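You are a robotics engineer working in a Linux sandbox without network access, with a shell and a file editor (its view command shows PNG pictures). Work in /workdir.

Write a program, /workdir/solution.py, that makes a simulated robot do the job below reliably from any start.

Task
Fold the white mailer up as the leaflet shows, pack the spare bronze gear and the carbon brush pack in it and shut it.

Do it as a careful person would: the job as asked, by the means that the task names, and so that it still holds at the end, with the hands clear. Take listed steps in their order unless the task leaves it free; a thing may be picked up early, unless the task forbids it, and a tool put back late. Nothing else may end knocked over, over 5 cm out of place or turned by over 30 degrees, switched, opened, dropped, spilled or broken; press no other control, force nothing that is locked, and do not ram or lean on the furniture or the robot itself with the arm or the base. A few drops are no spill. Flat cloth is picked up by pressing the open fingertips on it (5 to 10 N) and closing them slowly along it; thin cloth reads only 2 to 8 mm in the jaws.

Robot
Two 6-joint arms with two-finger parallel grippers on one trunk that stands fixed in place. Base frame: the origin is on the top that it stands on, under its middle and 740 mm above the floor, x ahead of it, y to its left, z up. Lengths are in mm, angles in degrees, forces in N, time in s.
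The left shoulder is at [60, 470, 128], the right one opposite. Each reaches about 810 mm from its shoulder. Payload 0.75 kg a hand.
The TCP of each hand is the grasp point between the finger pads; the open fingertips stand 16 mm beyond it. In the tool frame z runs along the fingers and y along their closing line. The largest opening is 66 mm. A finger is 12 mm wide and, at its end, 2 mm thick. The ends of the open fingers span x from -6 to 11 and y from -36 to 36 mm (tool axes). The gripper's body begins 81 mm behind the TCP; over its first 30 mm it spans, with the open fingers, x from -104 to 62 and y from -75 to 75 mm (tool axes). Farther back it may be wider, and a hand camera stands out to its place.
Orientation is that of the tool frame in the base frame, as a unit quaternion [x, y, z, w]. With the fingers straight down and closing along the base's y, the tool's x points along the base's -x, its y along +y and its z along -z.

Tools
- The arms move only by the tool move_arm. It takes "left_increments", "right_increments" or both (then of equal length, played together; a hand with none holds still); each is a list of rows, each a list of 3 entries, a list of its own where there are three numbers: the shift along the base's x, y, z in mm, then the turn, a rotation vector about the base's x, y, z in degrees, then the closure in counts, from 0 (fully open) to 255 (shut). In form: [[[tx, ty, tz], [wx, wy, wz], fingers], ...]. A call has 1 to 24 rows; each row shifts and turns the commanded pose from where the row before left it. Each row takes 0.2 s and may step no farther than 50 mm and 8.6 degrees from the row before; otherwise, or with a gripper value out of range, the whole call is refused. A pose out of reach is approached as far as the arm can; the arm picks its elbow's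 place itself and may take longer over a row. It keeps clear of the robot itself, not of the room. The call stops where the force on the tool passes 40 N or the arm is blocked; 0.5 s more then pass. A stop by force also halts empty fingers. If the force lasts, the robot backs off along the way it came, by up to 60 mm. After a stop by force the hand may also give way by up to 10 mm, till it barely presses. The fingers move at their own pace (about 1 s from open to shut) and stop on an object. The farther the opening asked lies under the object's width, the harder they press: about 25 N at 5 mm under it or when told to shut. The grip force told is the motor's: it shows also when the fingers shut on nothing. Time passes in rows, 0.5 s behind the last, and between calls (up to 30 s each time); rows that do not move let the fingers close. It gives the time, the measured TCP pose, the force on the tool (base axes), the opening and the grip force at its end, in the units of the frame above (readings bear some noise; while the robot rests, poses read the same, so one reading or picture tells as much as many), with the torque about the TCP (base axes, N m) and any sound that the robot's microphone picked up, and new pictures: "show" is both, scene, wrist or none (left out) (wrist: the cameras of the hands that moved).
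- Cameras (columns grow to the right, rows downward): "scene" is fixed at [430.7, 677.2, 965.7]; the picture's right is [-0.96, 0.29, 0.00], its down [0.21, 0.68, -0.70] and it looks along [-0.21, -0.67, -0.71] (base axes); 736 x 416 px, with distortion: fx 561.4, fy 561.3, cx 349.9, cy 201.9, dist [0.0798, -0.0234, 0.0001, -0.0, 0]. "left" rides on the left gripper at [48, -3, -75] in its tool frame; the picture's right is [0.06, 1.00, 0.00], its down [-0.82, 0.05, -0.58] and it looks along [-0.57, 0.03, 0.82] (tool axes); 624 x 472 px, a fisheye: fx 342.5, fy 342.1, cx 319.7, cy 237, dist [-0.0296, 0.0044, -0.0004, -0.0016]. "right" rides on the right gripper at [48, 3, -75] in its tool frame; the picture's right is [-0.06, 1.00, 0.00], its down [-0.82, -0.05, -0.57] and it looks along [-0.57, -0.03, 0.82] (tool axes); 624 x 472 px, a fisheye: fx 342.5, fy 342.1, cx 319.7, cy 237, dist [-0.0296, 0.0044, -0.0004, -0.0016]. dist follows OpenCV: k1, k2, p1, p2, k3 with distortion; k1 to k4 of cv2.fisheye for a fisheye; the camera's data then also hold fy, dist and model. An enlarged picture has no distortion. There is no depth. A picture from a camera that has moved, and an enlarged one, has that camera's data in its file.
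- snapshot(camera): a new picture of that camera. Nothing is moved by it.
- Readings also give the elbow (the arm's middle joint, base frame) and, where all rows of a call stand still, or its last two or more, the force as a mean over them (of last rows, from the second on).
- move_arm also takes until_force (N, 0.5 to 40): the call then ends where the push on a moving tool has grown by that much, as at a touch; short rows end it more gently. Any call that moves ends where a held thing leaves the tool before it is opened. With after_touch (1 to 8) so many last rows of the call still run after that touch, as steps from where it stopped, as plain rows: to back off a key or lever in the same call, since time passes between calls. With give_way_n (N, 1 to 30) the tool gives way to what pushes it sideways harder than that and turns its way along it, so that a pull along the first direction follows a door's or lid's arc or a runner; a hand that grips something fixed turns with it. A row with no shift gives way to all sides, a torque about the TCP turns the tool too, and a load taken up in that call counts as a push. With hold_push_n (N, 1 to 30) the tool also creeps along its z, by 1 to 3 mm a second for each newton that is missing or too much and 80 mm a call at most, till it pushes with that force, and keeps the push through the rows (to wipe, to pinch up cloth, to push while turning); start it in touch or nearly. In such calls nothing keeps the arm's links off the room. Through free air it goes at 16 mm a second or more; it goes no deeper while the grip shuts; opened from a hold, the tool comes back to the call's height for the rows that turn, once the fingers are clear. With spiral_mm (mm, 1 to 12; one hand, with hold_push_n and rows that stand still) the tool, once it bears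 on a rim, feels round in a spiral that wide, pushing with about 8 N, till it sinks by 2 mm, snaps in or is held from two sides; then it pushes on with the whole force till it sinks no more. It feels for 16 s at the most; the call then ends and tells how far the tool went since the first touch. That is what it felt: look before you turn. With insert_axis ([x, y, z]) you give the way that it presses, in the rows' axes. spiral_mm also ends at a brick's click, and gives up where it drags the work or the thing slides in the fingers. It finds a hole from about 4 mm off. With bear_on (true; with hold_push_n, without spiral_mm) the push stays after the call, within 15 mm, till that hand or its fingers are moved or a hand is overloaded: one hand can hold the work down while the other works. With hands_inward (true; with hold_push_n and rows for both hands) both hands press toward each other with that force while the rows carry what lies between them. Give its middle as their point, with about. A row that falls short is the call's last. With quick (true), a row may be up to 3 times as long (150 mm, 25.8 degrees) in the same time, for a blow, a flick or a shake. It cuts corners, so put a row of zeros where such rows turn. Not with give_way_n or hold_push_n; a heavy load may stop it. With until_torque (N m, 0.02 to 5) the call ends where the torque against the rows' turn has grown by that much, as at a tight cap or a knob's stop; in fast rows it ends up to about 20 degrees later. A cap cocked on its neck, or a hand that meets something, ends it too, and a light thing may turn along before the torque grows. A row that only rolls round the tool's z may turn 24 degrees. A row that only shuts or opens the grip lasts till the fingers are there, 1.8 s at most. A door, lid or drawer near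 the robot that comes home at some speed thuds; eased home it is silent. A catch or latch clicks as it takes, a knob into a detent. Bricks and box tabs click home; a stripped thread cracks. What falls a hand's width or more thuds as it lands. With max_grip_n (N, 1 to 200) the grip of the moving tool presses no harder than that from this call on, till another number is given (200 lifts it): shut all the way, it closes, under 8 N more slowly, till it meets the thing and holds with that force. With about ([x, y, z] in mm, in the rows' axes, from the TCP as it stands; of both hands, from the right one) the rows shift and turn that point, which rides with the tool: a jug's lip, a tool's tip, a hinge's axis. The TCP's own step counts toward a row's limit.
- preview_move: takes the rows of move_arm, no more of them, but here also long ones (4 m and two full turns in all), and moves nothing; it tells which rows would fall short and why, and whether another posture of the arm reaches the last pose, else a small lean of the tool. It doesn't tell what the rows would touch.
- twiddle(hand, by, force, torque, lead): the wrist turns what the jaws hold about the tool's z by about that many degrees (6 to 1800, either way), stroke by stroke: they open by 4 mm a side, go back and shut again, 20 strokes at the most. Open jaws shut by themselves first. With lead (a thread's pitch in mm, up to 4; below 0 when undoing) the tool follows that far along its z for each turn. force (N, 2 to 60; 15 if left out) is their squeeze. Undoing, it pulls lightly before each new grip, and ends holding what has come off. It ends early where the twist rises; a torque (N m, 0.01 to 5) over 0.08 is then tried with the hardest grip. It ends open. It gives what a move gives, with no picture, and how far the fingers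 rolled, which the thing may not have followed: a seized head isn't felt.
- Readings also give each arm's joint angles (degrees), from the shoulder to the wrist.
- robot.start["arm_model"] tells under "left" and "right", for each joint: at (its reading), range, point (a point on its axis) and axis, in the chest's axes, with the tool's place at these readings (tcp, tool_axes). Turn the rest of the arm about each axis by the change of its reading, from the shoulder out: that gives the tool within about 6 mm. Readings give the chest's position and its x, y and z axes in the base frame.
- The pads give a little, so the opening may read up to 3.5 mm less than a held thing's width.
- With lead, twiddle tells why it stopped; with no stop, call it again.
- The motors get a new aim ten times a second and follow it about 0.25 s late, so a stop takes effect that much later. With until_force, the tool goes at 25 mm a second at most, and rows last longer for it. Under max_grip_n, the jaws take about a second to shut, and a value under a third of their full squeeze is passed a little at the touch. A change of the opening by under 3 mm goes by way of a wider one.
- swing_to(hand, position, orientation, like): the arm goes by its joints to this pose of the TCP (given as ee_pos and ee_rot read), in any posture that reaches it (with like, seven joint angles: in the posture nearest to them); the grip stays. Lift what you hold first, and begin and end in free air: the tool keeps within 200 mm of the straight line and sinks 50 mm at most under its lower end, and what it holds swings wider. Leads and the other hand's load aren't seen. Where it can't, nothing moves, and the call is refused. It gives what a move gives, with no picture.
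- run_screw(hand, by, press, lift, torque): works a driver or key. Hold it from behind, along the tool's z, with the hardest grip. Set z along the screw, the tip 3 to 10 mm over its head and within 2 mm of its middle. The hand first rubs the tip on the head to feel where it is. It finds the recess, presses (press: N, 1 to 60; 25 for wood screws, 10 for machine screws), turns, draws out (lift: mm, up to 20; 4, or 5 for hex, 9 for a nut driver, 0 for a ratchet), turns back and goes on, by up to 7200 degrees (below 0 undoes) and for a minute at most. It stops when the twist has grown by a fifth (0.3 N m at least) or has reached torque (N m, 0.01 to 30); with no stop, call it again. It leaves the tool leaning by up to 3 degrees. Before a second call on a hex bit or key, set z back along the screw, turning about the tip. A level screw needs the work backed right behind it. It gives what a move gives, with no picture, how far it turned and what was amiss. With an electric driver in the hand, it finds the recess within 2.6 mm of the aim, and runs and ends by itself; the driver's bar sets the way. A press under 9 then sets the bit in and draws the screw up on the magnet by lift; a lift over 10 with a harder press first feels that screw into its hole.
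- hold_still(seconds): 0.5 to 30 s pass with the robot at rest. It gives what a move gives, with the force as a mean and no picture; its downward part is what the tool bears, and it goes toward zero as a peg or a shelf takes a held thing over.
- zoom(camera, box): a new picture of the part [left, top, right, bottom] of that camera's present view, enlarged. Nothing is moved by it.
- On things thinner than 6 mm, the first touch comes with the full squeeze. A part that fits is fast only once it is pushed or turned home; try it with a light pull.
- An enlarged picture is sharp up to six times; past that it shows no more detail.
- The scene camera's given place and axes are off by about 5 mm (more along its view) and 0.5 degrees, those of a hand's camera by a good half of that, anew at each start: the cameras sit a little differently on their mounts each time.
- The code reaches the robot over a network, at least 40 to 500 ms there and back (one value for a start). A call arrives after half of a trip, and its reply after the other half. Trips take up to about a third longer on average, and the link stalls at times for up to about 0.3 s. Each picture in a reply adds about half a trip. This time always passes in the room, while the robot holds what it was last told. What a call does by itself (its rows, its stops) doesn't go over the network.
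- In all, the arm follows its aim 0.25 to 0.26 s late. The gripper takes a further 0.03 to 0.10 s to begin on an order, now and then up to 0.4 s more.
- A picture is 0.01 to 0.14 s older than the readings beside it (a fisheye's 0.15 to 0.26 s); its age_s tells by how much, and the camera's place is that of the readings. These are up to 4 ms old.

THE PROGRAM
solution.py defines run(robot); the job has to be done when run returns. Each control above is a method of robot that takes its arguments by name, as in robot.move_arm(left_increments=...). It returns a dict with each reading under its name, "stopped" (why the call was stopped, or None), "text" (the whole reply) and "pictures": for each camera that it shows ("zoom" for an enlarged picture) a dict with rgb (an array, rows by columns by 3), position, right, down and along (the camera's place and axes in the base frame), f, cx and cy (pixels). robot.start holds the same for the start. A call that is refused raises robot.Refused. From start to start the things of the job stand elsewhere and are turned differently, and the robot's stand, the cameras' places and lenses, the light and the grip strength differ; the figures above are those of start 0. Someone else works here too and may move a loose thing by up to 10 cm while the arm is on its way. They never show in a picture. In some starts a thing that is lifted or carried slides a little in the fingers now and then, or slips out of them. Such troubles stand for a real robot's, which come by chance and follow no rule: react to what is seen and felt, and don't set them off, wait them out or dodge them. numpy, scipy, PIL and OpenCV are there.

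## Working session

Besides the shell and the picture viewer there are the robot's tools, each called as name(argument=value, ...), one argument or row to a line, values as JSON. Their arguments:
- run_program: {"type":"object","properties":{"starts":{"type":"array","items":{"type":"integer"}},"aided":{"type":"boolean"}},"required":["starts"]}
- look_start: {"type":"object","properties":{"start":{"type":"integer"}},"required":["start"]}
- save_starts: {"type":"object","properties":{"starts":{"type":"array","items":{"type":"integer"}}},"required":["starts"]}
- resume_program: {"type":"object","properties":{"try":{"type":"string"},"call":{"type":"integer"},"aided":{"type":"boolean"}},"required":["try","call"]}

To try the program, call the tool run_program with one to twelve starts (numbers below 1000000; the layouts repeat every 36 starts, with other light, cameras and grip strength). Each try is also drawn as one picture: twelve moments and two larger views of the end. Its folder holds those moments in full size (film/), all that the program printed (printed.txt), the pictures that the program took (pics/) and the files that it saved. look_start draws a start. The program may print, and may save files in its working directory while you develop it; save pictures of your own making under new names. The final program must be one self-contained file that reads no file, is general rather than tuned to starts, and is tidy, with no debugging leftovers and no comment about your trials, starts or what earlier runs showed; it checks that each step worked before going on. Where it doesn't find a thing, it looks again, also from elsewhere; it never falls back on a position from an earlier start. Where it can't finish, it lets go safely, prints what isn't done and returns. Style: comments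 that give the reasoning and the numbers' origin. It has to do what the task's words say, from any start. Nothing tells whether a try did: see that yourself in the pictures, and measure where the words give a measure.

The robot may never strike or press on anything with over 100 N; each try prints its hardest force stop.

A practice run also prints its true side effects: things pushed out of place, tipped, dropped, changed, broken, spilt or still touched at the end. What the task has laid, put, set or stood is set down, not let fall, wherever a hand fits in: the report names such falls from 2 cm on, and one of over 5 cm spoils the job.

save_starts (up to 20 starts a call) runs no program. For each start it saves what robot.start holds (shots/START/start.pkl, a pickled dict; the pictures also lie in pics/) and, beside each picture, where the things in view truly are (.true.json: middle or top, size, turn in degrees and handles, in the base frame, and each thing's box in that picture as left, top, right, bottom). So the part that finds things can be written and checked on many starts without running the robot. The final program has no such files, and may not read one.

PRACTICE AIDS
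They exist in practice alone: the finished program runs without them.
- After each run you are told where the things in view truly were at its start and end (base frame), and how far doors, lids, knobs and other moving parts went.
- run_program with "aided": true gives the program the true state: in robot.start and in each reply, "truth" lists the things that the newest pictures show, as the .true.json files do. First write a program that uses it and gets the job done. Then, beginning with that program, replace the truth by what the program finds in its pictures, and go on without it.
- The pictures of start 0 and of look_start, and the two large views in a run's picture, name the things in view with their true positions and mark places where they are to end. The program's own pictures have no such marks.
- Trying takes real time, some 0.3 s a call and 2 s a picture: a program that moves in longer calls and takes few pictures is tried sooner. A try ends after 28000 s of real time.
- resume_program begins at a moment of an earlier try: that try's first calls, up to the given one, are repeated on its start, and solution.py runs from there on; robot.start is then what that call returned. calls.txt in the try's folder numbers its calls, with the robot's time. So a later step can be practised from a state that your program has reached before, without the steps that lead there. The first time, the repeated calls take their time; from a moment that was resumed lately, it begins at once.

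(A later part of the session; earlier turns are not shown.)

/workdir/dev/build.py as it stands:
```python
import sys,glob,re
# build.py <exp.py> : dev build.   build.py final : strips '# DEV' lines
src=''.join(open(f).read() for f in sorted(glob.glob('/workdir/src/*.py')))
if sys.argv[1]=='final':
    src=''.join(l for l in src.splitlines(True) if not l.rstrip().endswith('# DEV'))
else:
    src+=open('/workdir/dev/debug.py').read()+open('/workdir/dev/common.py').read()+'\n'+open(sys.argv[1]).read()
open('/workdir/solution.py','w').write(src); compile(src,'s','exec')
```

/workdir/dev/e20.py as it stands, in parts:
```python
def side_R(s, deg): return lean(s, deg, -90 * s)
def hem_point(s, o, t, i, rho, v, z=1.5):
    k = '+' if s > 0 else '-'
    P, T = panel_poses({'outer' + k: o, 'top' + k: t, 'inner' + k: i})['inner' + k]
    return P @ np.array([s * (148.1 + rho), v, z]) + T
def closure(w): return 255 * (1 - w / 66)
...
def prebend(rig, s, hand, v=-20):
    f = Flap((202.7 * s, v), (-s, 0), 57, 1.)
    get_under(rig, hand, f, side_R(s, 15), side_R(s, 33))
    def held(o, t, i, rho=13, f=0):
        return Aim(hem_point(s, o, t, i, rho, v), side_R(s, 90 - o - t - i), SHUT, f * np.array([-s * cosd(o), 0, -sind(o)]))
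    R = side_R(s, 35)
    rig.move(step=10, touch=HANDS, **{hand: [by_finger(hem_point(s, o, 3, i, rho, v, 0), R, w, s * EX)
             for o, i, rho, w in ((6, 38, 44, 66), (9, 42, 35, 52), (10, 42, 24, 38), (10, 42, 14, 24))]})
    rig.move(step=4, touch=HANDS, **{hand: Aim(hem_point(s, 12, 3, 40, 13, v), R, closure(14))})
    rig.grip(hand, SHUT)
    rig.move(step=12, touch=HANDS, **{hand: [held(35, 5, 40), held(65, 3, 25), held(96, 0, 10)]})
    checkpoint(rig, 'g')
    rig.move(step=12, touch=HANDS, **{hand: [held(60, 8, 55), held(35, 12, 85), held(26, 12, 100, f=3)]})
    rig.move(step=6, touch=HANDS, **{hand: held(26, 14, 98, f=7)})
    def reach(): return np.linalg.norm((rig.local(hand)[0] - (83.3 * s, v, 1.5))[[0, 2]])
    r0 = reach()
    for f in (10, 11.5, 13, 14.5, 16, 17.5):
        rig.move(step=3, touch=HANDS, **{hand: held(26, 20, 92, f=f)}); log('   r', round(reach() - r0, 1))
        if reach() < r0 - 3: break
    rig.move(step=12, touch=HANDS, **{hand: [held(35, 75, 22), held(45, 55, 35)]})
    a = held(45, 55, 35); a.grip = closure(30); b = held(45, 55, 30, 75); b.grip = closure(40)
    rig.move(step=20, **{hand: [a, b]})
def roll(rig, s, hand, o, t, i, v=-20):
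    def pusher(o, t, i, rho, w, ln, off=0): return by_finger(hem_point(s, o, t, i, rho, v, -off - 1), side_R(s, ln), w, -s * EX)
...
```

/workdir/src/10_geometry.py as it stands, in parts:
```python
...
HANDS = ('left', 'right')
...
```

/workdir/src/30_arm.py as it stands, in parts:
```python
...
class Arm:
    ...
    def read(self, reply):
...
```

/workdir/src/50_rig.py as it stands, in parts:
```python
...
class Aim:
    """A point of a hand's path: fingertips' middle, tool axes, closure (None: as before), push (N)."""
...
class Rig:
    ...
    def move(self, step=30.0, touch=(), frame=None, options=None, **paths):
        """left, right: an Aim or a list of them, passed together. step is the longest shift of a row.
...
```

```bash
cd /workdir; cat src/10_geometry.py src/20_mailer.py src/30_arm.py
```

```text
import re

import cv2
import numpy as np
from scipy.spatial.transform import Rotation

HANDS = ('left', 'right')
EX, EY, EZ = np.eye(3)


def unit(v):
    v = np.asarray(v, float)
    return v / np.linalg.norm(v)


def skew(a):
    return np.array([[0, -a[2], a[1]], [a[2], 0, -a[0]], [-a[1], a[0], 0]])


def turn(axis, angle):
    """Rotation matrix about a unit axis; angle in radians."""
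    k = skew(axis)
    return np.eye(3) + np.sin(angle) * k + (1 - np.cos(angle)) * k @ k


def spin(axis, degrees):
    return turn(axis, np.radians(degrees))


def exp_rot(w):
    angle = np.linalg.norm(w)
    return turn(w / angle, angle) if angle > 1e-12 else np.eye(3)


def log_rot(R):
    return Rotation.from_matrix(R).as_rotvec()


def sind(a):
    return np.sin(np.radians(a))


def cosd(a):
    return np.cos(np.radians(a))


def tool_axes(z, y):
    """Tool orientation with the fingers along z, closing as nearly as can be along y."""
    z = unit(z)
    y = unit(np.asarray(y, float) - z * np.dot(y, z))
    return np.column_stack([np.cross(y, z), y, z])


class Camera:
    """One picture with its lens model and its pose (columns of R: right, down, along)."""

    def __init__(self, data):
        self.rgb = np.asarray(data['rgb'])
        self.p = np.array(data['position'], float)
        self.R = Rotation.from_matrix(np.column_stack([data[k] for k in ('right', 'down', 'along')])).as_matrix()
        self.f = np.array([data['f'], data.get('fy', data['f'])], float)
        self.c = np.array([data['cx'], data['cy']], float)
        self.model = data.get('model')
        self.dist = data.get('dist')

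    def project(self, points, pose=None):
        p, R = pose or (self.p, self.R)
        d = (np.asarray(points, float) - p) @ R
        xy, z, k = d[..., :2], d[..., 2:], self.dist
        if self.model == 'fisheye':
            r = np.linalg.norm(xy, axis=-1, keepdims=True) + 1e-9
            t = np.arctan2(r, z)
            t2 = np.minimum(t * t, 2.5)
            xy = xy / r * t * (1 + t2 * (k[0] + t2 * (k[1] + t2 * (k[2] + t2 * k[3]))))
        else:
            xy = xy / np.maximum(z, 1e-3)
            if self.model == 'radial':
                r2 = np.minimum((xy * xy).sum(-1, keepdims=True), 2.0)
                xy = xy * (1 + r2 * (k[0] + r2 * (k[1] + r2 * k[4])))
        return xy * self.f + self.c


def sample(image, px):
    """Bilinear samples of an image at pixel places px[..., 2]; zero outside."""
    flat = np.clip(px, -1e4, 1e4).astype(np.float32).reshape(-1, px.shape[-2], 2)
    out = cv2.remap(image, flat[..., 0], flat[..., 1], cv2.INTER_LINEAR, borderMode=cv2.BORDER_CONSTANT)
    return out.reshape(px.shape[:-1] + image.shape[2:])


# ---------------------------------------------------------------- the mailer
# Mailer frame: origin under the floor's middle, u along the long side, v toward the lid, z up.
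# The outline was measured on rectified pictures of the flat blank (mm).
CARD = 3.0


def make_panels():
    """name -> (parent, point on the crease, crease axis, outline, indices of the outline's sides that are no cut)."""
    def flip(points, su, sv=1):
        return [(su * u, sv * v) for u, v in points]

    notch = [(10.6, -106.2), (9, -100.7), (4.5, -96.5)]
    corner = [(66.8, 200.7), (66.8, 230.5), (65.2, 238), (60.6, 244.8), (53.5, 249.4), (46, 251)]
    ear = [(80, 52), (120.3, 52), (124.3, 56), (124.3, 88), (99.6, 102.8), (80, 104)]
    wing = [(72, 109), (80, 110), (88, 113.5), (95, 118), (103.8, 126.3), (112, 136.5), (120, 149), (120, 176),
            (72, 193.6)]
    panels = {
        'floor': (None, (0, 0), (1, 0), [(83.3, 49), (-83.3, 49), (-83.3, -49), (83.3, -49)], (0, 1, 2, 3)),
        'front': ('floor', (0, -49), (-1, 0), [(80, -49), (-80, -49), (-80, -106.2)] + flip(notch, -1)
                  + [(0, -95.5)] + notch[::-1] + [(80, -106.2)], (0, 1, 10)),
        'back': ('floor', (0, 49), (1, 0), [(79.7, 49), (79.7, 107), (-79.7, 107), (-79.7, 49)], (0, 1, 2, 3)),
        'lid': ('back', (0, 107), (1, 0), [(72, 107), (72, 200.7), (-72, 200.7), (-72, 107)], (0, 1, 2, 3)),
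        'flap': ('lid', (0, 200.7), (1, 0), corner + flip(corner, -1)[::-1], (11,)),
    }
    for s, k in ((1, '+'), (-1, '-')):
        axis = (0, -s)
        panels.update({
            'front ear' + k: ('front', (80 * s, 0), axis, flip(ear, s, -1), (5,)),
            'back ear' + k: ('back', (80 * s, 0), axis, flip(ear, s), (5,)),
            'outer' + k: ('floor', (83.3 * s, 0), axis,
                          flip([(83.3, 50), (83.3, -50), (141.3, -50), (141.3, 50)], s), (0, 2)),
            'top' + k: ('outer' + k, (141.3 * s, 0), axis,
                        flip([(141.3, 45.7), (141.3, -45.7), (148.1, -45.4), (148.1, 45.4)], s), (0, 2)),
            'inner' + k: ('top' + k, (148.1 * s, 0), axis,
                          flip([(148.1, 45.4), (148.1, -45.4), (202.7, -42.7), (202.7, -11), (202.7, 11),
                                (202.7, 42.7)], s), (0, 3)),
            'wing' + k: ('lid', (71.6 * s, 0), axis, flip(wing, s), (8,)),
        })
    return {name: (parent, np.array([*at, CARD / 2]), np.array([*axis, 0.0]), np.array(outline, float), joined)
            for name, (parent, at, axis, outline, joined) in panels.items()}


PANELS = make_panels()
HINGES = list(PANELS)[1:]
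SLOTS = [np.array([(73.9 * s, 10.9), (78.4 * s, 10.9), (78.4 * s, -10.9), (73.9 * s, -10.9)]) for s in (1, -1)]


def panel_poses(angles):
    """name -> (R, t) that carries a point of the flat blank to its place at these crease angles (degrees)."""
    poses = {'floor': (np.eye(3), np.zeros(3))}
    for name in HINGES:
        parent, at, axis = PANELS[name][:3]
        Rp, tp = poses[parent]
        R = spin(axis, angles.get(name, 0.0))
        poses[name] = (Rp @ R, Rp @ (at - R @ at) + tp)
    return poses


def outline_samples(outline, skip=(), hole=False, gap=4.0):
    """Rows (u, v, outward normal) every few mm along an outline."""
    after = np.roll(outline, -1, 0)
    sense = np.sign(np.sum(outline[:, 0] * after[:, 1] - outline[:, 1] * after[:, 0])) * (-1 if hole else 1)
    rows = []
    for i, (a, b) in enumerate(zip(outline, after)):
        length = np.linalg.norm(b - a)
        if i not in skip and length >= gap:
            n = int(length / gap)
            rows += [[*(a + (b - a) * (k + .5) / n), sense * (b - a)[1] / length, -sense * (b - a)[0] / length]
                     for k in range(n)]
    return np.array(rows).reshape(-1, 4)


CUT_EDGES = {name: outline_samples(panel[3], panel[4]) for name, panel in PANELS.items()}
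CUT_EDGES['floor'] = np.vstack([outline_samples(slot, hole=True) for slot in SLOTS])


# ---------------------------------------------------------------- the arms
JOINTS = [0, 1, 3, 4, 5, 6]                 # of the seven readings; the third joint is fixed
TIP = np.array([2.5, 0.0, 14.5])            # middle of the fingertips in the tool frame, pads pressed in
# Measured on slow to-and-fro moves: a joint trails its command by its dead band, and sags with its load.
DEAD_BAND = np.radians([0.2, 0.2, 0.43, 0.2, 0.22, 0.22])
BAND_GROWTH = np.radians([0.0, 0.1, 0.0, 0.0, 0.0, 0.0])          # per N m
SAG = np.radians([0.0, -0.14, -0.14, -0.7, -0.1, 0.0])          # per N m
STIFFNESS = np.array([43, 265, 227, 25, 45, 15])               # N m per radian
# An arm's calibration: joint zero errors (6), bending per N m at joints 2 to 5 (4), camera mount (3 + 3).
ARM_MEAN = np.r_[np.zeros(6), np.radians([0, -0.3, 0.1, 0.3]), np.zeros(6)]
ARM_SPREAD = np.r_[np.radians([1, 1.5, 1.5, 2.5, 2, 2.5]), np.radians([.08, .12, .4, .3]), [2.5] * 3,
                   np.radians([.25] * 3)]
JOINT_PLAY = np.radians([0.07, 0.07, 0.1, 0.15, 0.15, 0.15])    # what the calibration leaves unexplained


class Arm:
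    """Kinematics of one arm, with what is known of its errors and of its commanded pose."""

    def __init__(self, start, hand):
        model = start['arm_model'][hand]
        chest = np.array(start['chest position'], float)
        self.hand = hand
        self.at = np.radians(np.array(model['at'])[JOINTS])
        self.limits = np.radians(np.array(model['range'])[JOINTS])
        self.points = np.array(model['point'])[JOINTS] + chest
        self.axes = np.array([unit(a) for a in np.array(model['axis'])[JOINTS]])
        self.tcp = np.array(model['tcp']) + chest
        self.tool = Rotation.from_matrix(np.array(model['tool_axes']).T).as_matrix()
        self.calibration = ARM_MEAN.copy()
        self.read(start)
        self.command = self.forward(self.q + SAG * self.load(self.q))[:2]
        self.aim = self.q.copy()            # joint angles last asked for
        self.side = np.zeros(6)             # which edge of its dead band each joint stands on
        self.grip = self.trimmed = 0

    def read(self, reply):
        # The pose is told more finely than the joint angles, so the angles are refined from it.
        q = np.radians(np.array(reply[self.hand + '_joint angles'])[JOINTS])
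        p = np.array(reply[self.hand + '_ee_pos'], float)
        R = Rotation.from_quat(reply[self.hand + '_ee_rot']).as_matrix()
        p0, R0, J = self.forward(q)[:3]
        J = J * np.array([1, 1, 1, 150, 150, 150])[:, None]
        self.q = q + np.linalg.solve(J.T @ J + 2500 * np.eye(6), J.T @ np.r_[p - p0, 150 * log_rot(R @ R0.T)])
        self.reading = (p, R)
        self.width = reply[self.hand + '_width']
        self.force = np.array(reply[self.hand + '_force'], float)

    def forward(self, q):
        """TCP, tool axes, Jacobian, joint axes and joint points at these angles."""
        R, t, axes, points = np.eye(3), np.zeros(3), np.empty((6, 3)), np.empty((6, 3))
        for i in range(6):
            axes[i], points[i] = R @ self.axes[i], R @ self.points[i] + t
            R = R @ turn(self.axes[i], q[i] - self.at[i])
            t = points[i] - R @ self.points[i]
        p = R @ self.tcp + t
        return p, R @ self.tool, np.vstack([np.cross(axes, p - points).T, axes.T]), axes, points

    def load(self, q):
        """Gravity torque on each joint (N m), from rough link masses."""
        p, R, _, axes, at = self.forward(q)
        mass = np.array([0, 0.8, 0.32, 0.41, 0.12, 0.6])
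        centre = np.array([at[0], .3 * at[1] + .7 * at[2], .5 * (at[2] + at[3]), .3 * at[3] + .7 * at[4], at[5],
                           p + R @ [-15, 0, -85]])
        beyond = np.cumsum(mass[::-1])[::-1]
        lever = np.cumsum((mass[:, None] * centre)[::-1], 0)[::-1] - beyond[:, None] * at
        return -9.81e-3 * (lever[:, 1] * axes[:, 0] - lever[:, 0] * axes[:, 1])

    def error(self, q, calibration=None):
        """True joint angles less the motors' readings."""
        c = self.calibration if calibration is None else calibration
        return c[:6] + np.r_[0, c[6:10], 0] * self.load(q)

    def pose(self, q=None):
        """True place of the fingertips' middle and true tool axes."""
        q = self.q if q is None else q
        p, R = self.forward(q + self.error(q))[:2]
        return p + R @ TIP, R

    def solve(self, tip, R, q):
        """Motor angles near q that truly put the fingertips there; None where out of reach."""
        p, error = tip - R @ TIP, self.error(q)
        q = q.copy()
        for i in range(40):
            p0, R0, J = self.forward(q + error)[:3]
            J = J * np.array([1, 1, 1, 200, 200, 200])[:, None]
            miss = np.r_[p - p0, 200 * log_rot(R @ R0.T)]
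            if i > 1 and np.abs(miss).max() < 0.05:
                inside = np.all(q > self.limits[:, 0] + .02) and np.all(q < self.limits[:, 1] - .02)
                return q if inside else None
            step = np.linalg.solve(J.T @ J + 4 * np.eye(6), J.T @ miss)
            q += step * min(1.0, 0.3 / (np.abs(step).max() + 1e-12))
            if i % 4 == 0:
                error = self.error(q)
        return None

    def posture(self, tip, R, wrist):
        """Motor angles for a pose with the wrist bent down (+1) or up (-1), whatever the present ones."""
        toward = tip - 200 * R[:, 2] - self.points[0]
        for roll in (0, 1.5, -1.5):
            for twist in (0, 1.5, -1.5):
                q = self.solve(tip, R, np.array([np.arctan2(toward[1], toward[0]), .2, 2, roll, wrist, twist]))
                if q is not None and q[4] * wrist > 0:
                    return q
        return None

    def give(self, q, force):
        """How far the joints must be sent beyond q for the fingertips to push with that force."""
        _, R, J = self.forward(q)[:3]
        return (J[:3] + np.cross(J[3:].T, R @ TIP).T).T @ force * 1e-3 / STIFFNESS

    def lead(self, q):
        load = self.load(q)
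        return (DEAD_BAND + BAND_GROWTH * np.abs(load)) * self.side + SAG * load

    def row(self, q, grip):
        """The row of move_arm that brings the motors to q: the command leads by the dead band and the sag."""
        self.side = np.clip(self.side + (q - self.aim) / np.radians(0.08), -1, 1)
        self.aim, self.grip = q, grip
        p, R = self.forward(q + self.lead(q))[:2]
        shift, twist = p - self.command[0], np.degrees(log_rot(R @ self.command[1].T))
        share = min(1.0, 49.5 / (np.linalg.norm(shift) + 1e-9), 8.5 / (np.linalg.norm(twist) + 1e-9))
        self.command = (self.command[0] + share * shift, exp_rot(share * np.radians(twist)) @ self.command[1])
        return [(share * shift).tolist(), (share * twist).tolist(), int(round(grip))]

    def restart(self, hanging):
        """After a stop. A hand that rests on nothing has sagged below its new command by the time it is read."""
        self.command = self.forward(self.q + SAG * self.load(self.q))[:2] if hanging else self.reading
        self.aim, self.side, self.trimmed = self.q.copy(), np.zeros(6), 0

    def trim(self, gain):
        """In free air the readings tell where the command lies; it is never told."""
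        p, R = self.forward(self.q + self.lead(self.q))[:2]
        p0, R0 = self.command
        if self.trimmed > 2 and np.linalg.norm(p - p0) > 5:
            return                          # it has met something
        self.trimmed += 1
        self.command = (p0 + gain * (p - p0), exp_rot(gain * log_rot(R @ R0.T)) @ R0)
        self.aim = self.q.copy()
```

```bash
cd /workdir; cat src/40_tracker.py; cat dev/fake.py; cat dev/e10.py dev/e11.py dev/e12.py
```

```text
# ---------------------------------------------------------------- seeing
# One Kalman filter holds the mailer's place (x, y, yaw), its creases, both arms' calibration and the
# scene camera's error. Every picture is matched against the mailer's cut edges.
PLACE = slice(0, 3)
CREASES = slice(3, 3 + len(HINGES))
ARM_STATE = {'left': slice(19, 35), 'right': slice(35, 51)}
SCENE_STATE = slice(51, 57)
STATES = 57


def finger_rim():
    """Points and directions along three edges of each open finger, as its own camera sees them (tool frame)."""
    edges = np.array([[(15.3, 47.3, -14.9), (8.85, 35.3, 15.1)], [(8.85, 32.8, 15.1), (-.6, 32.8, 15.1)],
                      [(-.6, 32.8, 15.1), (-10.7, 35.4, -14.9)]])
    t = np.linspace(.12, .88, 8)[:, None]
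    points = [(a + t * (b - a)) * [1, s, 1] for s in (1, -1) for a, b in edges]
    ways = [np.tile(s * unit(b - a) * [1, s, 1], (len(t), 1)) for s in (1, -1) for a, b in edges]
    return np.vstack(points), np.vstack(ways)


RIM, RIM_WAY = finger_rim()


class Tracker:
    def __init__(self, arms):
        self.arms = arms
        self.x = np.zeros(STATES)
        spread = np.zeros(STATES)
        for hand in HANDS:
            self.x[ARM_STATE[hand]], spread[ARM_STATE[hand]] = ARM_MEAN, ARM_SPREAD
        spread[SCENE_STATE] = np.r_[[6.0] * 3, np.radians([0.5] * 3)]
        self.P = np.diag(spread ** 2)
        self.loosen(CREASES, 1e-3)

    def loosen(self, index, spread):
        """Forget what is known of some states, down to this spread."""
        index = np.arange(STATES)[index]
        self.P[index, :] = self.P[:, index] = 0
        self.P[index, index] = np.square(spread)

    def put(self, x, y, yaw, mm, degrees):
        self.x[PLACE] = x, y, yaw
        self.loosen(PLACE, [mm, mm, np.radians(degrees)])

    def may_have_slid(self, mm, degrees):
        self.P[PLACE, PLACE] += np.diag(np.square([mm, mm, np.radians(degrees)]))

    def expect(self, spread, **angles):
        for name, angle in angles.items():
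            i = CREASES.start + HINGES.index(name)
            self.x[i] = angle
            self.loosen([i], spread)

    def frame(self, x=None):
        x = self.x if x is None else x
        return turn(EZ, x[2]), np.array([x[0], x[1], 0.0])

    def angles(self, x=None):
        return dict(zip(HINGES, (self.x if x is None else x)[CREASES]))

    def camera_pose(self, cam, source, x=None):
        """True pose of a picture's camera; states beyond the filter's own are this picture's joint play."""
        x = self.x if x is None else x
        if source == 'scene':
            return cam.p + x[SCENE_STATE][:3], exp_rot(x[SCENE_STATE][3:]) @ cam.R
        arm, c = self.arms[source], x[ARM_STATE[source]]
        play = x[STATES:] if len(x) > STATES else 0.0
        p0, R0 = arm.forward(cam.q)[:2]
        p, R = arm.forward(cam.q + arm.error(cam.q, c) + play)[:2]
        return p + R @ (R0.T @ (cam.p - p0) + c[10:13]), R @ exp_rot(c[13:]) @ R0.T @ cam.R

    def camera_twists(self, cam, source, x):
        """Shift (about the origin) and turn of the camera for a unit change of each state."""
        out = np.zeros((len(x), 6))
        p = self.camera_pose(cam, source, x)[0]
        if source == 'scene':
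            mount, first = np.eye(3), SCENE_STATE.start
        else:
            arm, first = self.arms[source], ARM_STATE[source].start
            _, mount, _, axes, points = arm.forward(cam.q + arm.error(cam.q, x[ARM_STATE[source]]))
            joints = np.c_[np.cross(points, axes), axes]
            out[first:first + 6] = out[STATES:] = joints
            out[first + 6:first + 10] = (joints * arm.load(cam.q)[:, None])[1:5]
            first += 10
        out[first:first + 3, :3] = mount.T
        out[first + 3:first + 6] = np.c_[np.cross(p, mount.T), mount.T]
        return out

    def edges(self, x, eye):
        """The cut edges that can be seen from a point: places, tangents, outward normals, state Jacobians."""
        M, origin = self.frame(x)
        poses = {n: (M @ R, M @ t + origin) for n, (R, t) in panel_poses(self.angles(x)).items()}
        points, normals, faces, owner = [], [], [], []
        for i, (name, (R, t)) in enumerate(poses.items()):
            e = CUT_EDGES[name]
            height = CARD if (R.T @ (eye - t))[2] > CARD / 2 else 0.0       # of the face toward the camera
            points.append(np.c_[e[:, :2], np.full(len(e), height)] @ R.T + t)
            normals.append(e[:, 2:] @ R[:, :2].T)
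            faces.append(np.tile(R[:, 2], (len(e), 1)))
            owner += [i] * len(e)
        points, normals, faces, owner = np.vstack(points), np.vstack(normals), np.vstack(faces), np.array(owner)
        ray = eye - points
        seen = np.abs((ray * faces).sum(1)) > 0.15 * np.linalg.norm(ray, axis=1)
        for i, (name, (R, t)) in enumerate(poses.items()):
            local, to_eye = (points - t) @ R, ray @ R
            along = (CARD / 2 - local[:, 2]) / np.where(np.abs(to_eye[:, 2]) < 1e-6, 1e-6, to_eye[:, 2])
            hit = local[:, :2] + along[:, None] * to_eye[:, :2]
            seen &= ~((owner != i) & (along > 0) & (along < 1) & (sample(*panel_mask(name, hit)) > 0))
        J = np.zeros((len(points), 3, CREASES.stop))
        J[:, 0, 0] = J[:, 1, 1] = 1
        J[:, :, 2] = np.cross(EZ, points - origin)
        for i, name in enumerate(PANELS):
            while name != 'floor':
                parent, at, axis = PANELS[name][:3]
                R, t = poses[name]
                J[owner == i, :, CREASES.start + HINGES.index(name)] = np.radians(
                    np.cross(R @ axis, points[owner == i] - R @ at - t))
                name = parent
        return points[seen], np.cross(normals, faces)[seen], normals[seen], J[seen]

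    def linearise(self, cam, source, x):
        """Pixel places and pixel normals of the visible edges, and how the states shift them along these."""
        pose = self.camera_pose(cam, source, x)
        points, tangents, normals, J = self.edges(x, pose[0])
        px = cam.project(points, pose)
        D = np.stack([cam.project(points + .1 * e, pose) - px for e in np.eye(3)], -1) / .1
        across = np.einsum('nij,nj->ni', D, tangents)[:, ::-1] * [1, -1]
        across /= np.linalg.norm(across, axis=1, keepdims=True) + 1e-9
        g = np.einsum('ni,nij->nj', across, D)
        sense = np.sign((g * normals).sum(1))[:, None]
        across, g = across * sense, g * sense
        H = -np.c_[g, np.cross(points, g)] @ self.camera_twists(cam, source, x).T
        H[:, :CREASES.stop] = np.einsum('nj,njk->nk', g, J)
        inside = (px > 0).all(1) & (px < cam.rgb.shape[1::-1]).all(1) & ((points - pose[0]) @ pose[1][:, 2] > 15)
        return px[inside], across[inside], H[inside]

    def match(self, cam, source, seed=0):
        """Fit the states to one picture. Returns (edge points that agree, edge points in view, x, P)."""
        light, clear = edge_images(cam.rgb)
        x0, P0 = self.x, self.P
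        if source != 'scene':
            x0 = np.r_[x0, np.zeros(6)]
            P0 = np.block([[P0, np.zeros((STATES, 6))], [np.zeros((6, STATES)), np.diag(JOINT_PLAY ** 2)]])
        values, vectors = np.linalg.eigh(P0 / np.outer(*[np.sqrt(np.diag(P0))] * 2))
        root = np.sqrt(np.diag(P0))[:, None] * vectors * np.sqrt(np.maximum(values, 0))
        # y is the change of the states in units of their spread, so its prior is the unit normal.
        y, rng = np.zeros(len(x0)), np.random.default_rng(seed)
        px, across, H = self.linearise(cam, source, x0)
        if len(px) < 15:
            return 0, 0, self.x, self.P
        reach = 2.5 * np.percentile(np.linalg.norm(H @ root, axis=1), 90)
        while reach > 8:
            # Too unsure for nearest-edge matching: try many likely states against the blurred picture.
            G = H @ root
            _, size, modes = np.linalg.svd(G, full_matrices=False)
            size = size[:8] / np.sqrt(len(px))
            tries = rng.normal(size=(2500, len(size))) * np.minimum(1.2, reach / 2.5 / size) @ modes[:len(size)]
            tries[0] = 0
            s = np.arange(-int(2 * reach), int(2 * reach) + 1.0)
            gain = step_profiles(cv2.GaussianBlur(light, (0, 0), reach / 14), clear, px, across, s, reach / 8)
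            shift = np.clip(np.rint(tries @ G.T - s[0]), 0, len(s) - 1).astype(int)
            score = np.clip(gain, -.1, .3)[np.arange(len(px)), shift].sum(1) - .3 * ((y + tries) ** 2).sum(1)
            y = y + tries[np.argmax(score)]
            px, across, H = self.linearise(cam, source, x0 + root @ y)
            if len(px) < 15:
                return 0, 0, self.x, self.P
            reach *= 0.55
        for reach in (8, 6, 4, 3, 2):
            s = np.arange(-reach - 1, reach + 1.1, .5)
            gain = step_profiles(light, clear, px, across, s, .5) * np.exp(-.5 * (s / reach) ** 2)
            k, i = gain[:, 1:-1].argmax(1) + 1, np.arange(len(px))
            a, b, c = gain[i, k - 1], gain[i, k], gain[i, k + 1]
            offset = s[k] + .25 * np.clip((a - c) / (a - 2 * b + c - 1e-9), -2, 2)
            in_view = sample(clear, px) > .9
            found = in_view & (b > .04)
            G, r, step = (H @ root)[found], offset[found], np.zeros(len(y))
            for _ in range(6):
                # Neighbouring points err together, so each counts as good to 1.5 px only.
                w = 1 / (1 + ((r - G @ step) / (.15 * reach + .2)) ** 2) / 1.5 ** 2
                A = G.T @ (G * w[:, None]) + np.eye(len(y))
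                step = np.linalg.solve(A, G.T @ (w * r) - y)
            y = y + step
            agree = int((np.abs(r - G @ step) < 1).sum())
            if reach > 2:
                px, across, H = self.linearise(cam, source, x0 + root @ y)
                if len(px) < 15:
                    return 0, 0, self.x, self.P
        P = root @ np.linalg.solve(A, root.T)
        return agree, int(in_view.sum()), (x0 + root @ y)[:STATES], P[:STATES, :STATES]

    def see_fingers(self, cam, hand):
        """The open fingers' outline shows how the camera truly sits on the hand."""
        p, R = self.arms[hand].forward(cam.q)[:2]
        pose = R.T @ (cam.p - p), R.T @ cam.R
        light = np.log(cv2.GaussianBlur(cam.rgb.max(2).astype(np.float32), (0, 0), .8) + 15)
        across = (cam.project(RIM + .1 * RIM_WAY, pose) - cam.project(RIM, pose))[:, ::-1] * [1, -1]
        across /= np.linalg.norm(across, axis=1, keepdims=True)
        shift = np.zeros(3)
        for count, mm, half in ((9, 1.0, 3.0), (4, .25, 1.5), (4, .08, 1.0)):
            tries = shift + mm * (np.indices([2 * count + 1] * 3).reshape(3, -1).T - count)
            px = cam.project(RIM - tries[:, None], pose)
            score = np.clip(sample(light, px - half * across) - sample(light, px + half * across), -.3, .8).mean(1)
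            shift = tries[score.argmax()]
        if score.max() < 0.25:
            return False
        H = np.zeros((3, STATES))
        H[:, ARM_STATE[hand].stop - 6:ARM_STATE[hand].stop] = np.c_[np.eye(3), -skew(TIP - pose[0])]
        gain = self.P @ H.T @ np.linalg.inv(H @ self.P @ H.T + 0.3 ** 2 * np.eye(3))
        self.accept(self.x + gain @ (shift - H @ self.x), self.P - gain @ H @ self.P)
        log(hand, 'fingers', shift, score.max())  # DEV
        return True

    def accept(self, x, P):
        self.x, self.P = x, (P + P.T) / 2 + 1e-12 * np.eye(STATES)
        for hand in HANDS:
            self.arms[hand].calibration = x[ARM_STATE[hand]]

    def update(self, cam, source, share=0.6):
        """Take a picture in if enough of the edges in view agree with it."""
        agree, in_view, x, P = max((self.match(cam, source, seed) for seed in range(2)), key=lambda m: m[0])
        good = agree >= max(15, share * in_view)
        if good:
            self.accept(x, P)
        debug_match(self, cam, source, agree, in_view, good, x)  # DEV
        return good


MASK_ORIGIN = np.array([-215.0, -115.0])    # a corner beyond the flat blank; the masks have 1 px per mm
MASKS = {}
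for _name, _panel in PANELS.items():
    MASKS[_name] = cv2.fillPoly(np.zeros((376, 431), np.uint8), [np.rint(_panel[3] - MASK_ORIGIN).astype(np.int32)], 1)


def panel_mask(name, points):
    return MASKS[name], points - MASK_ORIGIN


def edge_images(rgb):
    """The weakest colour channel (only white card is bright in it), and where the black robot isn't."""
    light = rgb.min(2).astype(np.float32)
    dark = (rgb.max(2) < 0.3 * np.percentile(light, 97)).astype(np.uint8)
    dark = cv2.dilate(cv2.morphologyEx(dark, cv2.MORPH_OPEN, np.ones((9, 9))), np.ones((7, 7)))
    clear = np.zeros_like(light)
    clear[3:-3, 3:-3] = 1 - dark[3:-3, 3:-3]
    return np.log(cv2.GaussianBlur(light, (0, 0), 0.7) + 20), clear


def step_profiles(light, clear, px, across, s, half):
    """How much the picture darkens outward, at offsets s along each edge point's normal."""
    inner = px[:, None] + (s - half)[None, :, None] * across[:, None]
    outer = px[:, None] + (s + half)[None, :, None] * across[:, None]
    return (sample(light, inner) - sample(light, outer)) * sample(clear, inner) * sample(clear, outer)
# kinematic stand-in for the robot + clearance report.  usage: python3 dev/fake.py  (runs /workdir/solution.py)
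import os,sys,pickle
os.chdir('/tmp'); open('log.txt','w').close()
exec(open('/workdir/solution.py').read())
from scipy.spatial import cKDTree
def boxpts(lo,hi,d=7):
    g=[np.linspace(a,b,max(2,int((b-a)/d)+1)) for a,b in zip(lo,hi)]
    P=np.stack(np.meshgrid(*g),-1).reshape(-1,3); return P[((P==lo)|(P==hi)).any(1)]
def finger(w,s):
    P=[]
    for b in np.r_[0:20:2.5,20:80:5]:
        yi=w/2+.087*b; yo=w/2+np.interp(b,[0,50,80],[1.5,21,25]); x0,x1=np.interp(b,[0,65],[-3,-25]),np.interp(b,[0,65],[8,30])
        P+=[(x,s*y,14.5-b) for x in np.linspace(x0,x1,4) for y in (yi,yo)]
    return np.array(P)
BODY=dict(rail=boxpts((-20,-76,-102),(20,76,-72)),cam=boxpts((35,-15,-95),(62,15,-70)),d405=boxpts((-110,-22,-130),(-55,22,-85)),wrist=boxpts((-35,-35,-215),(35,35,-102),12))
def cloud(arm,q,w):
    tip,R=arm.pose(q); p=tip-R@TIP
    parts={k:p+v@R.T for k,v in dict(BODY,fp=finger(w,1),fm=finger(w,-1)).items()}
    return parts
def paneldist(P,name,pose):
    R,t=pose; L=(P-t)@R; out=PANELS[name][3].astype(np.float32); dz=np.abs(L[:,2]-1.5)-1.5
    best=99
    for i in np.where(dz<8)[0]:
        d=-cv2.pointPolygonTest(out,(float(L[i,0]),float(L[i,1])),True)
        best=min(best,np.hypot(max(d,0),max(dz[i],0)) if (d>0 or dz[i]>0) else max(d,dz[i]))
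    return best
class Fake:
    class Refused(Exception): pass
    def __init__(s): s.start=pickle.load(open(f'/workdir/shots/{int(sys.argv[1]) if len(sys.argv)>1 else 32}/start.pkl','rb')); s.start['truth']=[]
T=[0]; seen=set()
_row=Arm.row
def row(self,q,grip):
    self.trace=getattr(self,'trace',[])+[(q,grip)]; return _row(self,q,grip)
Arm.row=row
def call(rig,tool,**kw):
    DBG['calls']+=1; DBG['clock']=T[0]
    if tool=='move_arm':
        n=max(len(getattr(a,'trace',[])) for a in rig.arms.values()); T[0]+=.2*n+.9; worst={}
        M,o=rig.tracker.frame(); poses={k:(M@R,M@t+o) for k,(R,t) in panel_poses(rig.tracker.angles()).items()}
        def note(k,d,lim):
            if d<lim: worst[k]=min(worst.get(k,99),d)
        for i in range(n):
            C={}
            for h,a in rig.arms.items():
                tr=getattr(a,'trace',[]); q,g=tr[i] if tr else (a.q,a.grip)
                if tr:
                    note(h[0]+' jointstep',-np.degrees(abs(q-a.q).max()),-16); note(h[0]+' J5',abs(np.degrees(q[4])),10)
                    note(h[0]+' J3',np.degrees(q[2]),25)
                a.q=q; a.width=66*(1-g/255); C[h]=cloud(a,q,a.width)
                for k,P in C[h].items():
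                    if not tr and i: continue
                    if k[0]!='f': note(f'{h[0]} {k}-table',P[:,2].min(),20)
                    note(f'{h[0]} {k}-mast',(np.hypot(P[:,0],P[:,1])-np.where(P[:,2]<70,45,25)).min(),15)
                    if k[0]!='f' or os.environ.get('FING'):
                        for nm in PANELS: note(f'{h[0]} {k}-{abbr(nm)}',paneldist(P,nm,poses[nm]),6 if k[0]!='f' else 1)
            note('hands',cKDTree(np.vstack(list(C['left'].values()))).query(np.vstack(list(C['right'].values())))[0].min(),20)
        for a in rig.arms.values(): a.trace=[]
        if worst: print(f"#{DBG['calls']} {DBG.get('stage','')}",', '.join(f'{k} {v:.0f}' for k,v in worst.items()))
    else: T[0]+=.5
    rig.reply={'stopped':None,'text':''}; return rig.reply
Rig.call=call; Arm.trim=lambda s,g:None
Rig.look=lambda rig,*s,**k:[rig.call('snapshot') is not None for _ in s]
lag=lambda rig,h:np.array([3.,3,0])*np.array([1 if h=="right" else -1,1,1])
def see(rig,*a,**k):
    for _ in a or [0]: rig.call('snapshot')
def checkpoint(rig,name): print('==',name,round(T[0]),'s')
run(Fake()); print('time',round(T[0])); 
l=open('log.txt').read()
if 'Traceback' in l or 'Trouble' in l or 'Error' in l: print(l[-500:])
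def now(n): return DBG['truth'].get('white mailer ' + n, {'now': None})['now']
@guarded
def run(robot):
    rig = restore(robot, '/workdir/runs/012_start32/ck_cal.pkl'); tr = rig.tracker
    L = lean(1, 33, 90); F1 = lean(-1, 12, 0, 15); F2 = lean(-1, 12, 0, 33)
    rig.move(right=lower_finger((-42, -112, 30), F1), left=Aim((15, 33, 30), L, SHUT))
    hold_down(rig, 'left', (15, 33), L, 15)
    f = Flap((-42, -106.2), (0, 1), 57.2, 2.6)
    get_under(rig, 'right', f, F1, F2)
    rig.move(right=f.sweep(F2, (45, 10), (60, 12), (75, 12), (90, 12)), step=12, touch=HANDS)
    rig.move(right=f.sweep(F2, (110, 12), (130, 12)), step=15, touch=HANDS)
    rig.move(right=f.path(F2, *[(a, 12) for a in (110, 85, 60, 45)], (45, -20)), step=25)
    tr.expect(6, front=66); tr.may_have_slid(2, 1); rig.look('right')
    checkpoint(rig, 'a')
    if (now('front wall') or 60) < 50: return
    E = lean(-1, 40, 0, 30); w = tr.angles()['front']
    def ear(e, d, h, off=0):
        R, t = panel_poses({'front': w, 'front ear-': e})['front ear-']
        return Aim(R @ np.array([-80 - d, -49 - h, -off]) + t, E, SHUT)
    rig.move(right=[Aim((-110, -125, 60), E, SHUT), ear(0, 33, 26, 12)], step=25)
    rig.move(right=[ear(e, 33, 26, 2) for e in (0, 30, 60)], step=12, touch=HANDS)
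    rig.move(right=[ear(e, 33, 26, 2) for e in (90, 115)], step=12, touch=HANDS); see(rig, 'zoom')
    rig.move(right=[ear(80, 40, 26, 2), ear(40, 62, 35, 2)], step=25)
    tr.expect(8, **{'front ear-': 55})
    S1, S2 = lean(-1, 15, 90), lean(-1, 33, 90)
    rig.move(left=Aim((15, 33, 22), L), right=lower_finger((-207, 25, 40), S1)); hold_down(rig, 'left', (62, 15), L, 14)
    checkpoint(rig, 'b')
    f = Flap((-202.7, 25), (1, 0), 54.6, 1.)
    get_under(rig, 'right', f, S1, S2)
    def side(o, H, rho, R=S2):
        P, t = panel_poses({'outer-': o, 'top-': H / 2, 'inner-': H / 2})['inner-']
        return lower_finger(P @ np.array([-148.1 - rho, 5, 0]) + t, R)
    for p in (((10, 40, 38), (25, 45, 33)), ((45, 45, 25), (65, 45, 18)), ((85, 45, 12), (103, 45, 12))):
        rig.move(right=[side(*a) for a in p], step=12, touch=HANDS)
    see(rig, 'zoom')
    rig.move(right=[side(70, 30, 12), side(35, 20, 12), side(30, 15, 75)], step=25); see(rig, 'zoom', 'right')
    checkpoint(rig, 'c')
@guarded
def run(robot):
    rig = restore(robot, '/workdir/runs/025_start32/ck_a.pkl'); tr = rig.tracker
    L = lean(1, 33, 90); F2 = lean(-1, 12, 0, 33)
    f = Flap((-42, -106.2), (0, 1), 57.2, 2.0)
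    rig.move(right=f.path(F2, (45, -20), (45, 12), (65, 12)) + f.sweep(F2, (90, 12), (110, 12), (130, 12)), step=18, touch=HANDS)
    rig.move(right=f.sweep(F2, (145, 12), (160, 12)), step=12, touch=HANDS)
    rig.move(right=f.sweep(F2, (172, 12)), step=6, touch=HANDS)
    see(rig, 'zoom')
    rig.move(right=f.path(F2, *[(a, 12) for a in (150, 125, 100, 75, 60)], (60, -20)), step=25)
    w = now('front wall') or 88
    tr.expect(3, front=w); tr.may_have_slid(2, 1); rig.look('right')
    checkpoint(rig, 'a')
    E = leaning(38, 205, (0, 1, 0))
    def ear(e, d=38, h=9, off=4, k=0):
        R, t = panel_poses({'front': min(w, 90), 'front ear-': e})['front ear-']
        return Aim(R @ np.array([-80 - d, -49 - h, -off]) + t, E, SHUT, R[:, 2] * k * bending(e) / d)
    rig.move(right=[Aim((-120, -85, 70), E, SHUT), ear(0, off=16)], step=25)
    for es in ((0, 15, 30), (45, 60), (75, 90), (105, 120), (135,)):
        rig.move(right=[ear(e, k=2.6) for e in es], step=9, touch=HANDS)
    see(rig, 'zoom')
    rig.move(right=[ear(100), ear(70), ear(45, 45, 20), ear(45, 65, 45)], step=25)
    see(rig, 'zoom', 'right')
    checkpoint(rig, 'b')
def A(n): return now(n) or 0
@guarded
def run(robot):
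    rig = restore(robot, '/workdir/runs/025_start32/ck_a.pkl'); tr = rig.tracker
    L = lean(1, 33, 90)
    E = leaning(38, 205, (0, 1, 0))
    def ear(e, d=39, h=9, off=4, k=0, w=70):
        R, t = panel_poses({'front': w, 'front ear-': e})['front ear-']
        return Aim(R @ np.array([-80 - d, -49 - h, -off]) + t, E, SHUT, R[:, 2] * k * bending(e) / d)
    rig.move(right=[Aim((-135, -100, 70), E, SHUT), Aim((-130, -85, 16), E), ear(0, off=12, h=12)], step=25)
    for es in ((0, 15, 30), (45, 60), (75, 90), (105, 120), (135,)):
        rig.move(right=[ear(e, k=2.) for e in es], step=9, touch=HANDS)
    see(rig, 'zoom')
    rig.move(right=[ear(100), ear(70), ear(45, 45, 15), ear(45, 65, 45)], step=25)
    tr.expect(5, **{'front ear-': A('left front ear')})
    S1, S2 = lean(-1, 15, 90), lean(-1, 33, 90)
    rig.move(left=Aim((15, 33, 22), L), right=lower_finger((-207, 25, 40), S1)); hold_down(rig, 'left', (62, 15), L, 14)
    checkpoint(rig, 'b')
    if A('left front ear') < 35: return
    f = Flap((-202.7, 22), (1, 0), 54.6, 1.)
    get_under(rig, 'right', f, S1, S2)
    def inner(o, H, rho, off=0):
        P, t = panel_poses({'outer-': o, 'top-': H / 2, 'inner-': H / 2})['inner-']
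        return P @ np.array([-148.1 - rho, 15, -off]) + t
    for p in (((20, 28), (32, 33)), ((45, 38), (58, 42)), ((70, 46),)):
        rig.move(right=[lower_finger(inner(o, H, 46), S2) for o, H in p], step=12, touch=HANDS)
    rig.move(right=[lower_finger(inner(*a), S2) for a in ((45, 30, 46), (25, 18, 46), (20, 15, 46, 12))], step=25)
    o, H = A('left outer wall'), A('left wall top') + A('left inner wall')
    see(rig, 'zoom'); checkpoint(rig, 'c')
    S3 = lean(-1, 33, 90); g = Flap((-141.3, 10), (1, 0), 58, 2.)
    rig.move(right=[lower_finger(inner(o, H, 0, 14), S3)] + g.path(S3, (o - 8, 6)), step=14, touch=HANDS)
    for a in ((o + 10, o + 25), (75, 90), (105,)):
        rig.move(right=g.sweep(S3, *[(x, 6) for x in a]), step=12, touch=HANDS)
    see(rig, 'zoom')
    rig.move(right=g.path(S3, (80, 6), (55, 6), (35, 0), (35, -30)), step=25)
    see(rig, 'zoom', 'right'); checkpoint(rig, 'd')
```

```bash
cd /workdir; python3 - <<'E'
s=open('dev/e20.py').read()
s=s.replace("""    rig.move(step=12, touch=HANDS, **{hand: [held(35, 75, 22), held(45, 55, 35)]})
    a = held(45, 55, 35); a.grip = closure(30); b = held(45, 55, 30, 75); b.grip = closure(40)
    rig.move(step=20, **{hand: [a, b]})
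""","""    rig.move(step=12, touch=HANDS, **{hand: [held(35, 65, 20), held(45, 50, 15)]})
    R = side_R(s, -12); p = hem_point(s, 45, 55, 20, 13, v)
    rig.move(step=20, **{hand: [Aim(p, R, closure(25)), Aim(p - 20 * R[:, 2], R, closure(50)), Aim(p - 55 * R[:, 2], R, closure(62))]})
""")
open('dev/e20.py','w').write(s)
E
python3 dev/build.py dev/e20.py; python3 dev/fake.py | tail -20
```

```text
#26  r jointstep -17
#31  r jointstep -19
== g 30 s
== a 39 s
== p 52 s
== b 53 s
== c 57 s
time 57
```

resume_program(
  try="012_start32",
  call=16,
  aided=true,
)

```text
start 32: the program ran to its end; ended at 59 s after 25 calls; force stops 0; side effects: spares box is still touched; picture: runs/049_start32/film.png
truly, at the start (base frame, mm): white mailer middle [247.0, 25.0, 2.0], turned 93.0 degrees; spare bronze gear middle [277.0, -340.0, 8.0], turned -72.0 degrees; white mailer inside top [243.0, 25.0, 3.0], turned 93.0 degrees; carbon brush pack middle [60.0, -215.0, 9.0], turned 138.0 degrees; white mailer front wall middle [325.0, 29.0, 2.0], turned to 0.0 degrees (shut 90.0, open 0.0); white mailer left front ear middle [329.0, -72.0, 2.0], turned to -0.0 degrees (shut 90.0, open 0.0); white mailer left outer wall middle [253.0, -87.0, 2.0], turned to -0.0 degrees (shut 90.0, open 0.0); white mailer left wall top middle [254.0, -119.0, 2.0], turned to -0.0 degrees (shut 90.0, open 0.0); white mailer back wall middle [169.0, 22.0, 2.0], turned to -0.0 degrees (shut 90.0, open 0.0); white mailer left back ear middle [176.0, -79.0, 2.0], turned to 0.0 degrees (shut 90.0, open 0.0); white mailer left inner wall middle [256.0, -151.0, 2.0], turned to -0.0 degrees (shut 90.0, open 0.0); white mailer right front ear middle [319.0, 130.0, 2.0],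 turned to -0.0 degrees (shut 90.0, open 0.0); white mailer right outer wall middle [242.0, 138.0, 2.0], turned to -0.0 degrees (shut 90.0, open 0.0); white mailer right back ear middle [166.0, 123.0, 2.0], turned to 0.0 degrees (shut 90.0, open 0.0); white mailer right wall top middle [240.0, 170.0, 2.0], turned to -0.0 degrees (shut 90.0, open 0.0); white mailer lid middle [93.0, 18.0, 2.0], turned to -0.0 degrees (shut 90.0, open 0.0)
truly, at the end (base frame, mm): white mailer middle [248.0, 27.0, 2.0], turned 93.0 degrees; spare bronze gear middle [277.0, -340.0, 8.0], turned -72.0 degrees; white mailer inside top [244.0, 27.0, 3.0], turned 93.0 degrees; carbon brush pack middle [60.0, -215.0, 9.0], turned 138.0 degrees; white mailer right outer wall middle [242.0, 139.0, 2.0], turned to 0.1 degrees (shut 90.0, open 0.0); white mailer left inner wall middle [254.0, -87.0, 74.0], turned to 46.9 degrees (shut 90.0, open 0.0); white mailer right front ear middle [319.0, 132.0, 2.0], turned to 0.1 degrees (shut 90.0, open 0.0); white mailer right wall top middle [240.0, 172.0, 2.0], turned to -0.0 degrees (shut 90.0, open 0.0); white mailer left wall top middle [254.0, -99.0, 46.0], turned to 25.2 degrees (shut 90.0, open 0.0); white mailer front wall middle [326.0, 31.0, 2.0], turned to 0.1 degrees (shut 90.0, open 0.0); white mailer right back ear middle [166.0, 124.0, 2.0], turned to 0.0 degrees (shut 90.0, open 0.0); white mailer right inner wall middle [239.0, 203.0, 2.0], turned to -0.0 degrees (shut 90.0, open 0.0); white mailer left outer wall middle [253.0, -77.0, 22.0], turned to 44.7 degrees (shut 90.0, open 0.0); white mailer back wall middle [170.0, 23.0, 2.0], turned to 0.0 degrees (shut 90.0, open 0.0); white mailer left front ear middle [330.0, -70.0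, 2.0], turned to 0.0 degrees (shut 90.0, open 0.0); white mailer left back ear middle [177.0, -78.0, 2.0], turned to 0.0 degrees (shut 90.0, open 0.0)
truly, parts that move: white mailer front wall turns from 90 (shut) to 0 (open) degrees: 0 at the start, 0 to 0.1 on the way, 0.1 at the end; white mailer left front ear turns from 90 (shut) to 0 (open) degrees: -0 at the start, -0 to -0 on the way, 0 at the end; white mailer left outer wall turns from 90 (shut) to 0 (open) degrees: -0 at the start, -0.2 to 94.4 on the way, 44.7 at the end; white mailer left wall top turns from 90 (shut) to 0 (open) degrees: -0 at the start, -1.7 to 25.2 on the way, 25.2 at the end; white mailer back wall turns from 90 (shut) to 0 (open) degrees: -0 at the start, -0 to -0 on the way, 0 at the end; white mailer left back ear turns from 90 (shut) to 0 (open) degrees: 0 at the start, 0 to 0 on the way, 0 at the end; white mailer left inner wall turns from 90 (shut) to 0 (open) degrees: -0 at the start, -0 to 103.2 on the way, 46.9 at the end; white mailer right front ear turns from 90 (shut) to 0 (open) degrees: -0 at the start, -0 to 0.1 on the way, 0.1 at the end
```

```bash
cd /workdir; cat dev/last.sh; cut -c1-190 runs/049_start32/log.txt | tail -24
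```

```text
#!/bin/bash
# last.sh [n lines] : tail of newest run's log
d=$(ls -td /workdir/runs/*/ | head -1); echo $d $(date +%T); tail -n ${1:-40} $d/log.txt | cut -c1-${2:-230}
#26 37s/31 R[-183.3  -19.8   24.2] e[0.5 0.2 0.2] F[ 0 -1  5] | M(248,26,2) y93 t0 i-=27
#27 40s/35 R[-158.7  -19.9   46.4] e[0.9 0.1 2.2] F[ 1 -1 -8] | M(248,26,2) y93 t0 o-=4 t-=2 i-=31
#28 42s/39 R[-147.9  -20.5   29.6] e[-1.5 -0.5 -0.9] F[-2 -2  6] w24.3 | M(248,26,2) y93 t0 o-=3 t-=9 i-=55
#29 43s/42 R[-155.   -21.5   25.2] e[-1.  -1.5 -0.8] F[ 3 -5 -2] w14.4 | M(248,26,2) y93 t0 o-=5 t-=6 i-=42
#30 44s/43 R[-156.7  -21.3   24.3] e[-2.7 -1.3 -1.6] F[ 3 -5  0] w1.9 | M(248,26,2) y93 t0 o-=9 t-=6 i-=41
#31 47s/49 R[-73.  -20.   79.9] e[-0.1 -0.   1.4] F[-15   7   1] w1.9 | M(248,26,2) y93 t0 o-=94 t-=-2 i-=14
== checkpoint g call 31
#32 49s/54 R[-127.8  -20.5   40.1] e[ 3.3 -0.5  0.3] F[-18   6   2] w1.9 | M(248,26,2) y93 t0 o-=27 t-=11 i-=99
#33 50s/56 R[-127.8  -20.3   39.5] e[ 3.2 -0.3 -0.5] F[-20   4   9] w1.9 | M(248,26,2) y93 t0 o-=27 t-=11 i-=101
#34 51s/57 R[-126.9  -20.3   39.1] e[ 3.6 -0.3 -1.4] F[-28   4  12] w2.2 | M(248,26,2) y93 t0 o-=27 t-=12 i-=102
   r -0.9
#35 51s/58 R[-126.4  -20.4   38.4] e[ 4.1 -0.4 -2.1] F[-14  -3  14] w2.6 | M(248,26,2) y93 t0 o-=27 t-=14 i-=103
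   r -1.8
#36 52s/60 R[-126.3  -20.5   38.2] e[ 4.2 -0.5 -2.3] F[-11  -4  17] w2.6 | M(248,26,2) y93 t0 o-=26 t-=14 i-=103
   r -2.0
#37 53s/62 R[-126.1  -20.6   38. ] e[ 4.4 -0.6 -2.6] F[-19  -1  17] w2.6 | M(248,26,2) y93 t0 o-=26 t-=14 i-=103
   r -2.3
#38 54s/64 R[-126.   -20.7   37.6] e[ 4.5 -0.7 -2.9] F[-21  -3  18] w2.9 | M(248,27,2) y93 t0 o-=26 t-=15 i-=103
   r -2.6
#39 55s/66 R[-125.9  -20.8   37. ] e[ 4.6 -0.8 -3.5] F[-24  -2  18] w2.9 | M(248,27,2) y93 t0 o-=25 t-=15 i-=103
   r -3.0
#40 57s/70 R[-118.5  -20.8   62.7] e[ 0.8 -0.8  1.2] F[16 -8 -3] w1.9 | M(248,27,2) y93 t0 o-=45 t-=23 i-=42
#41 59s/75 R[-105.   -18.7  116.6] e[0.2 1.3 2.4] F[-5  2 -5] w61.4 | M(248,27,2) y93 t0 o-=45 t-=25 i-=47
== checkpoint a call 41
```

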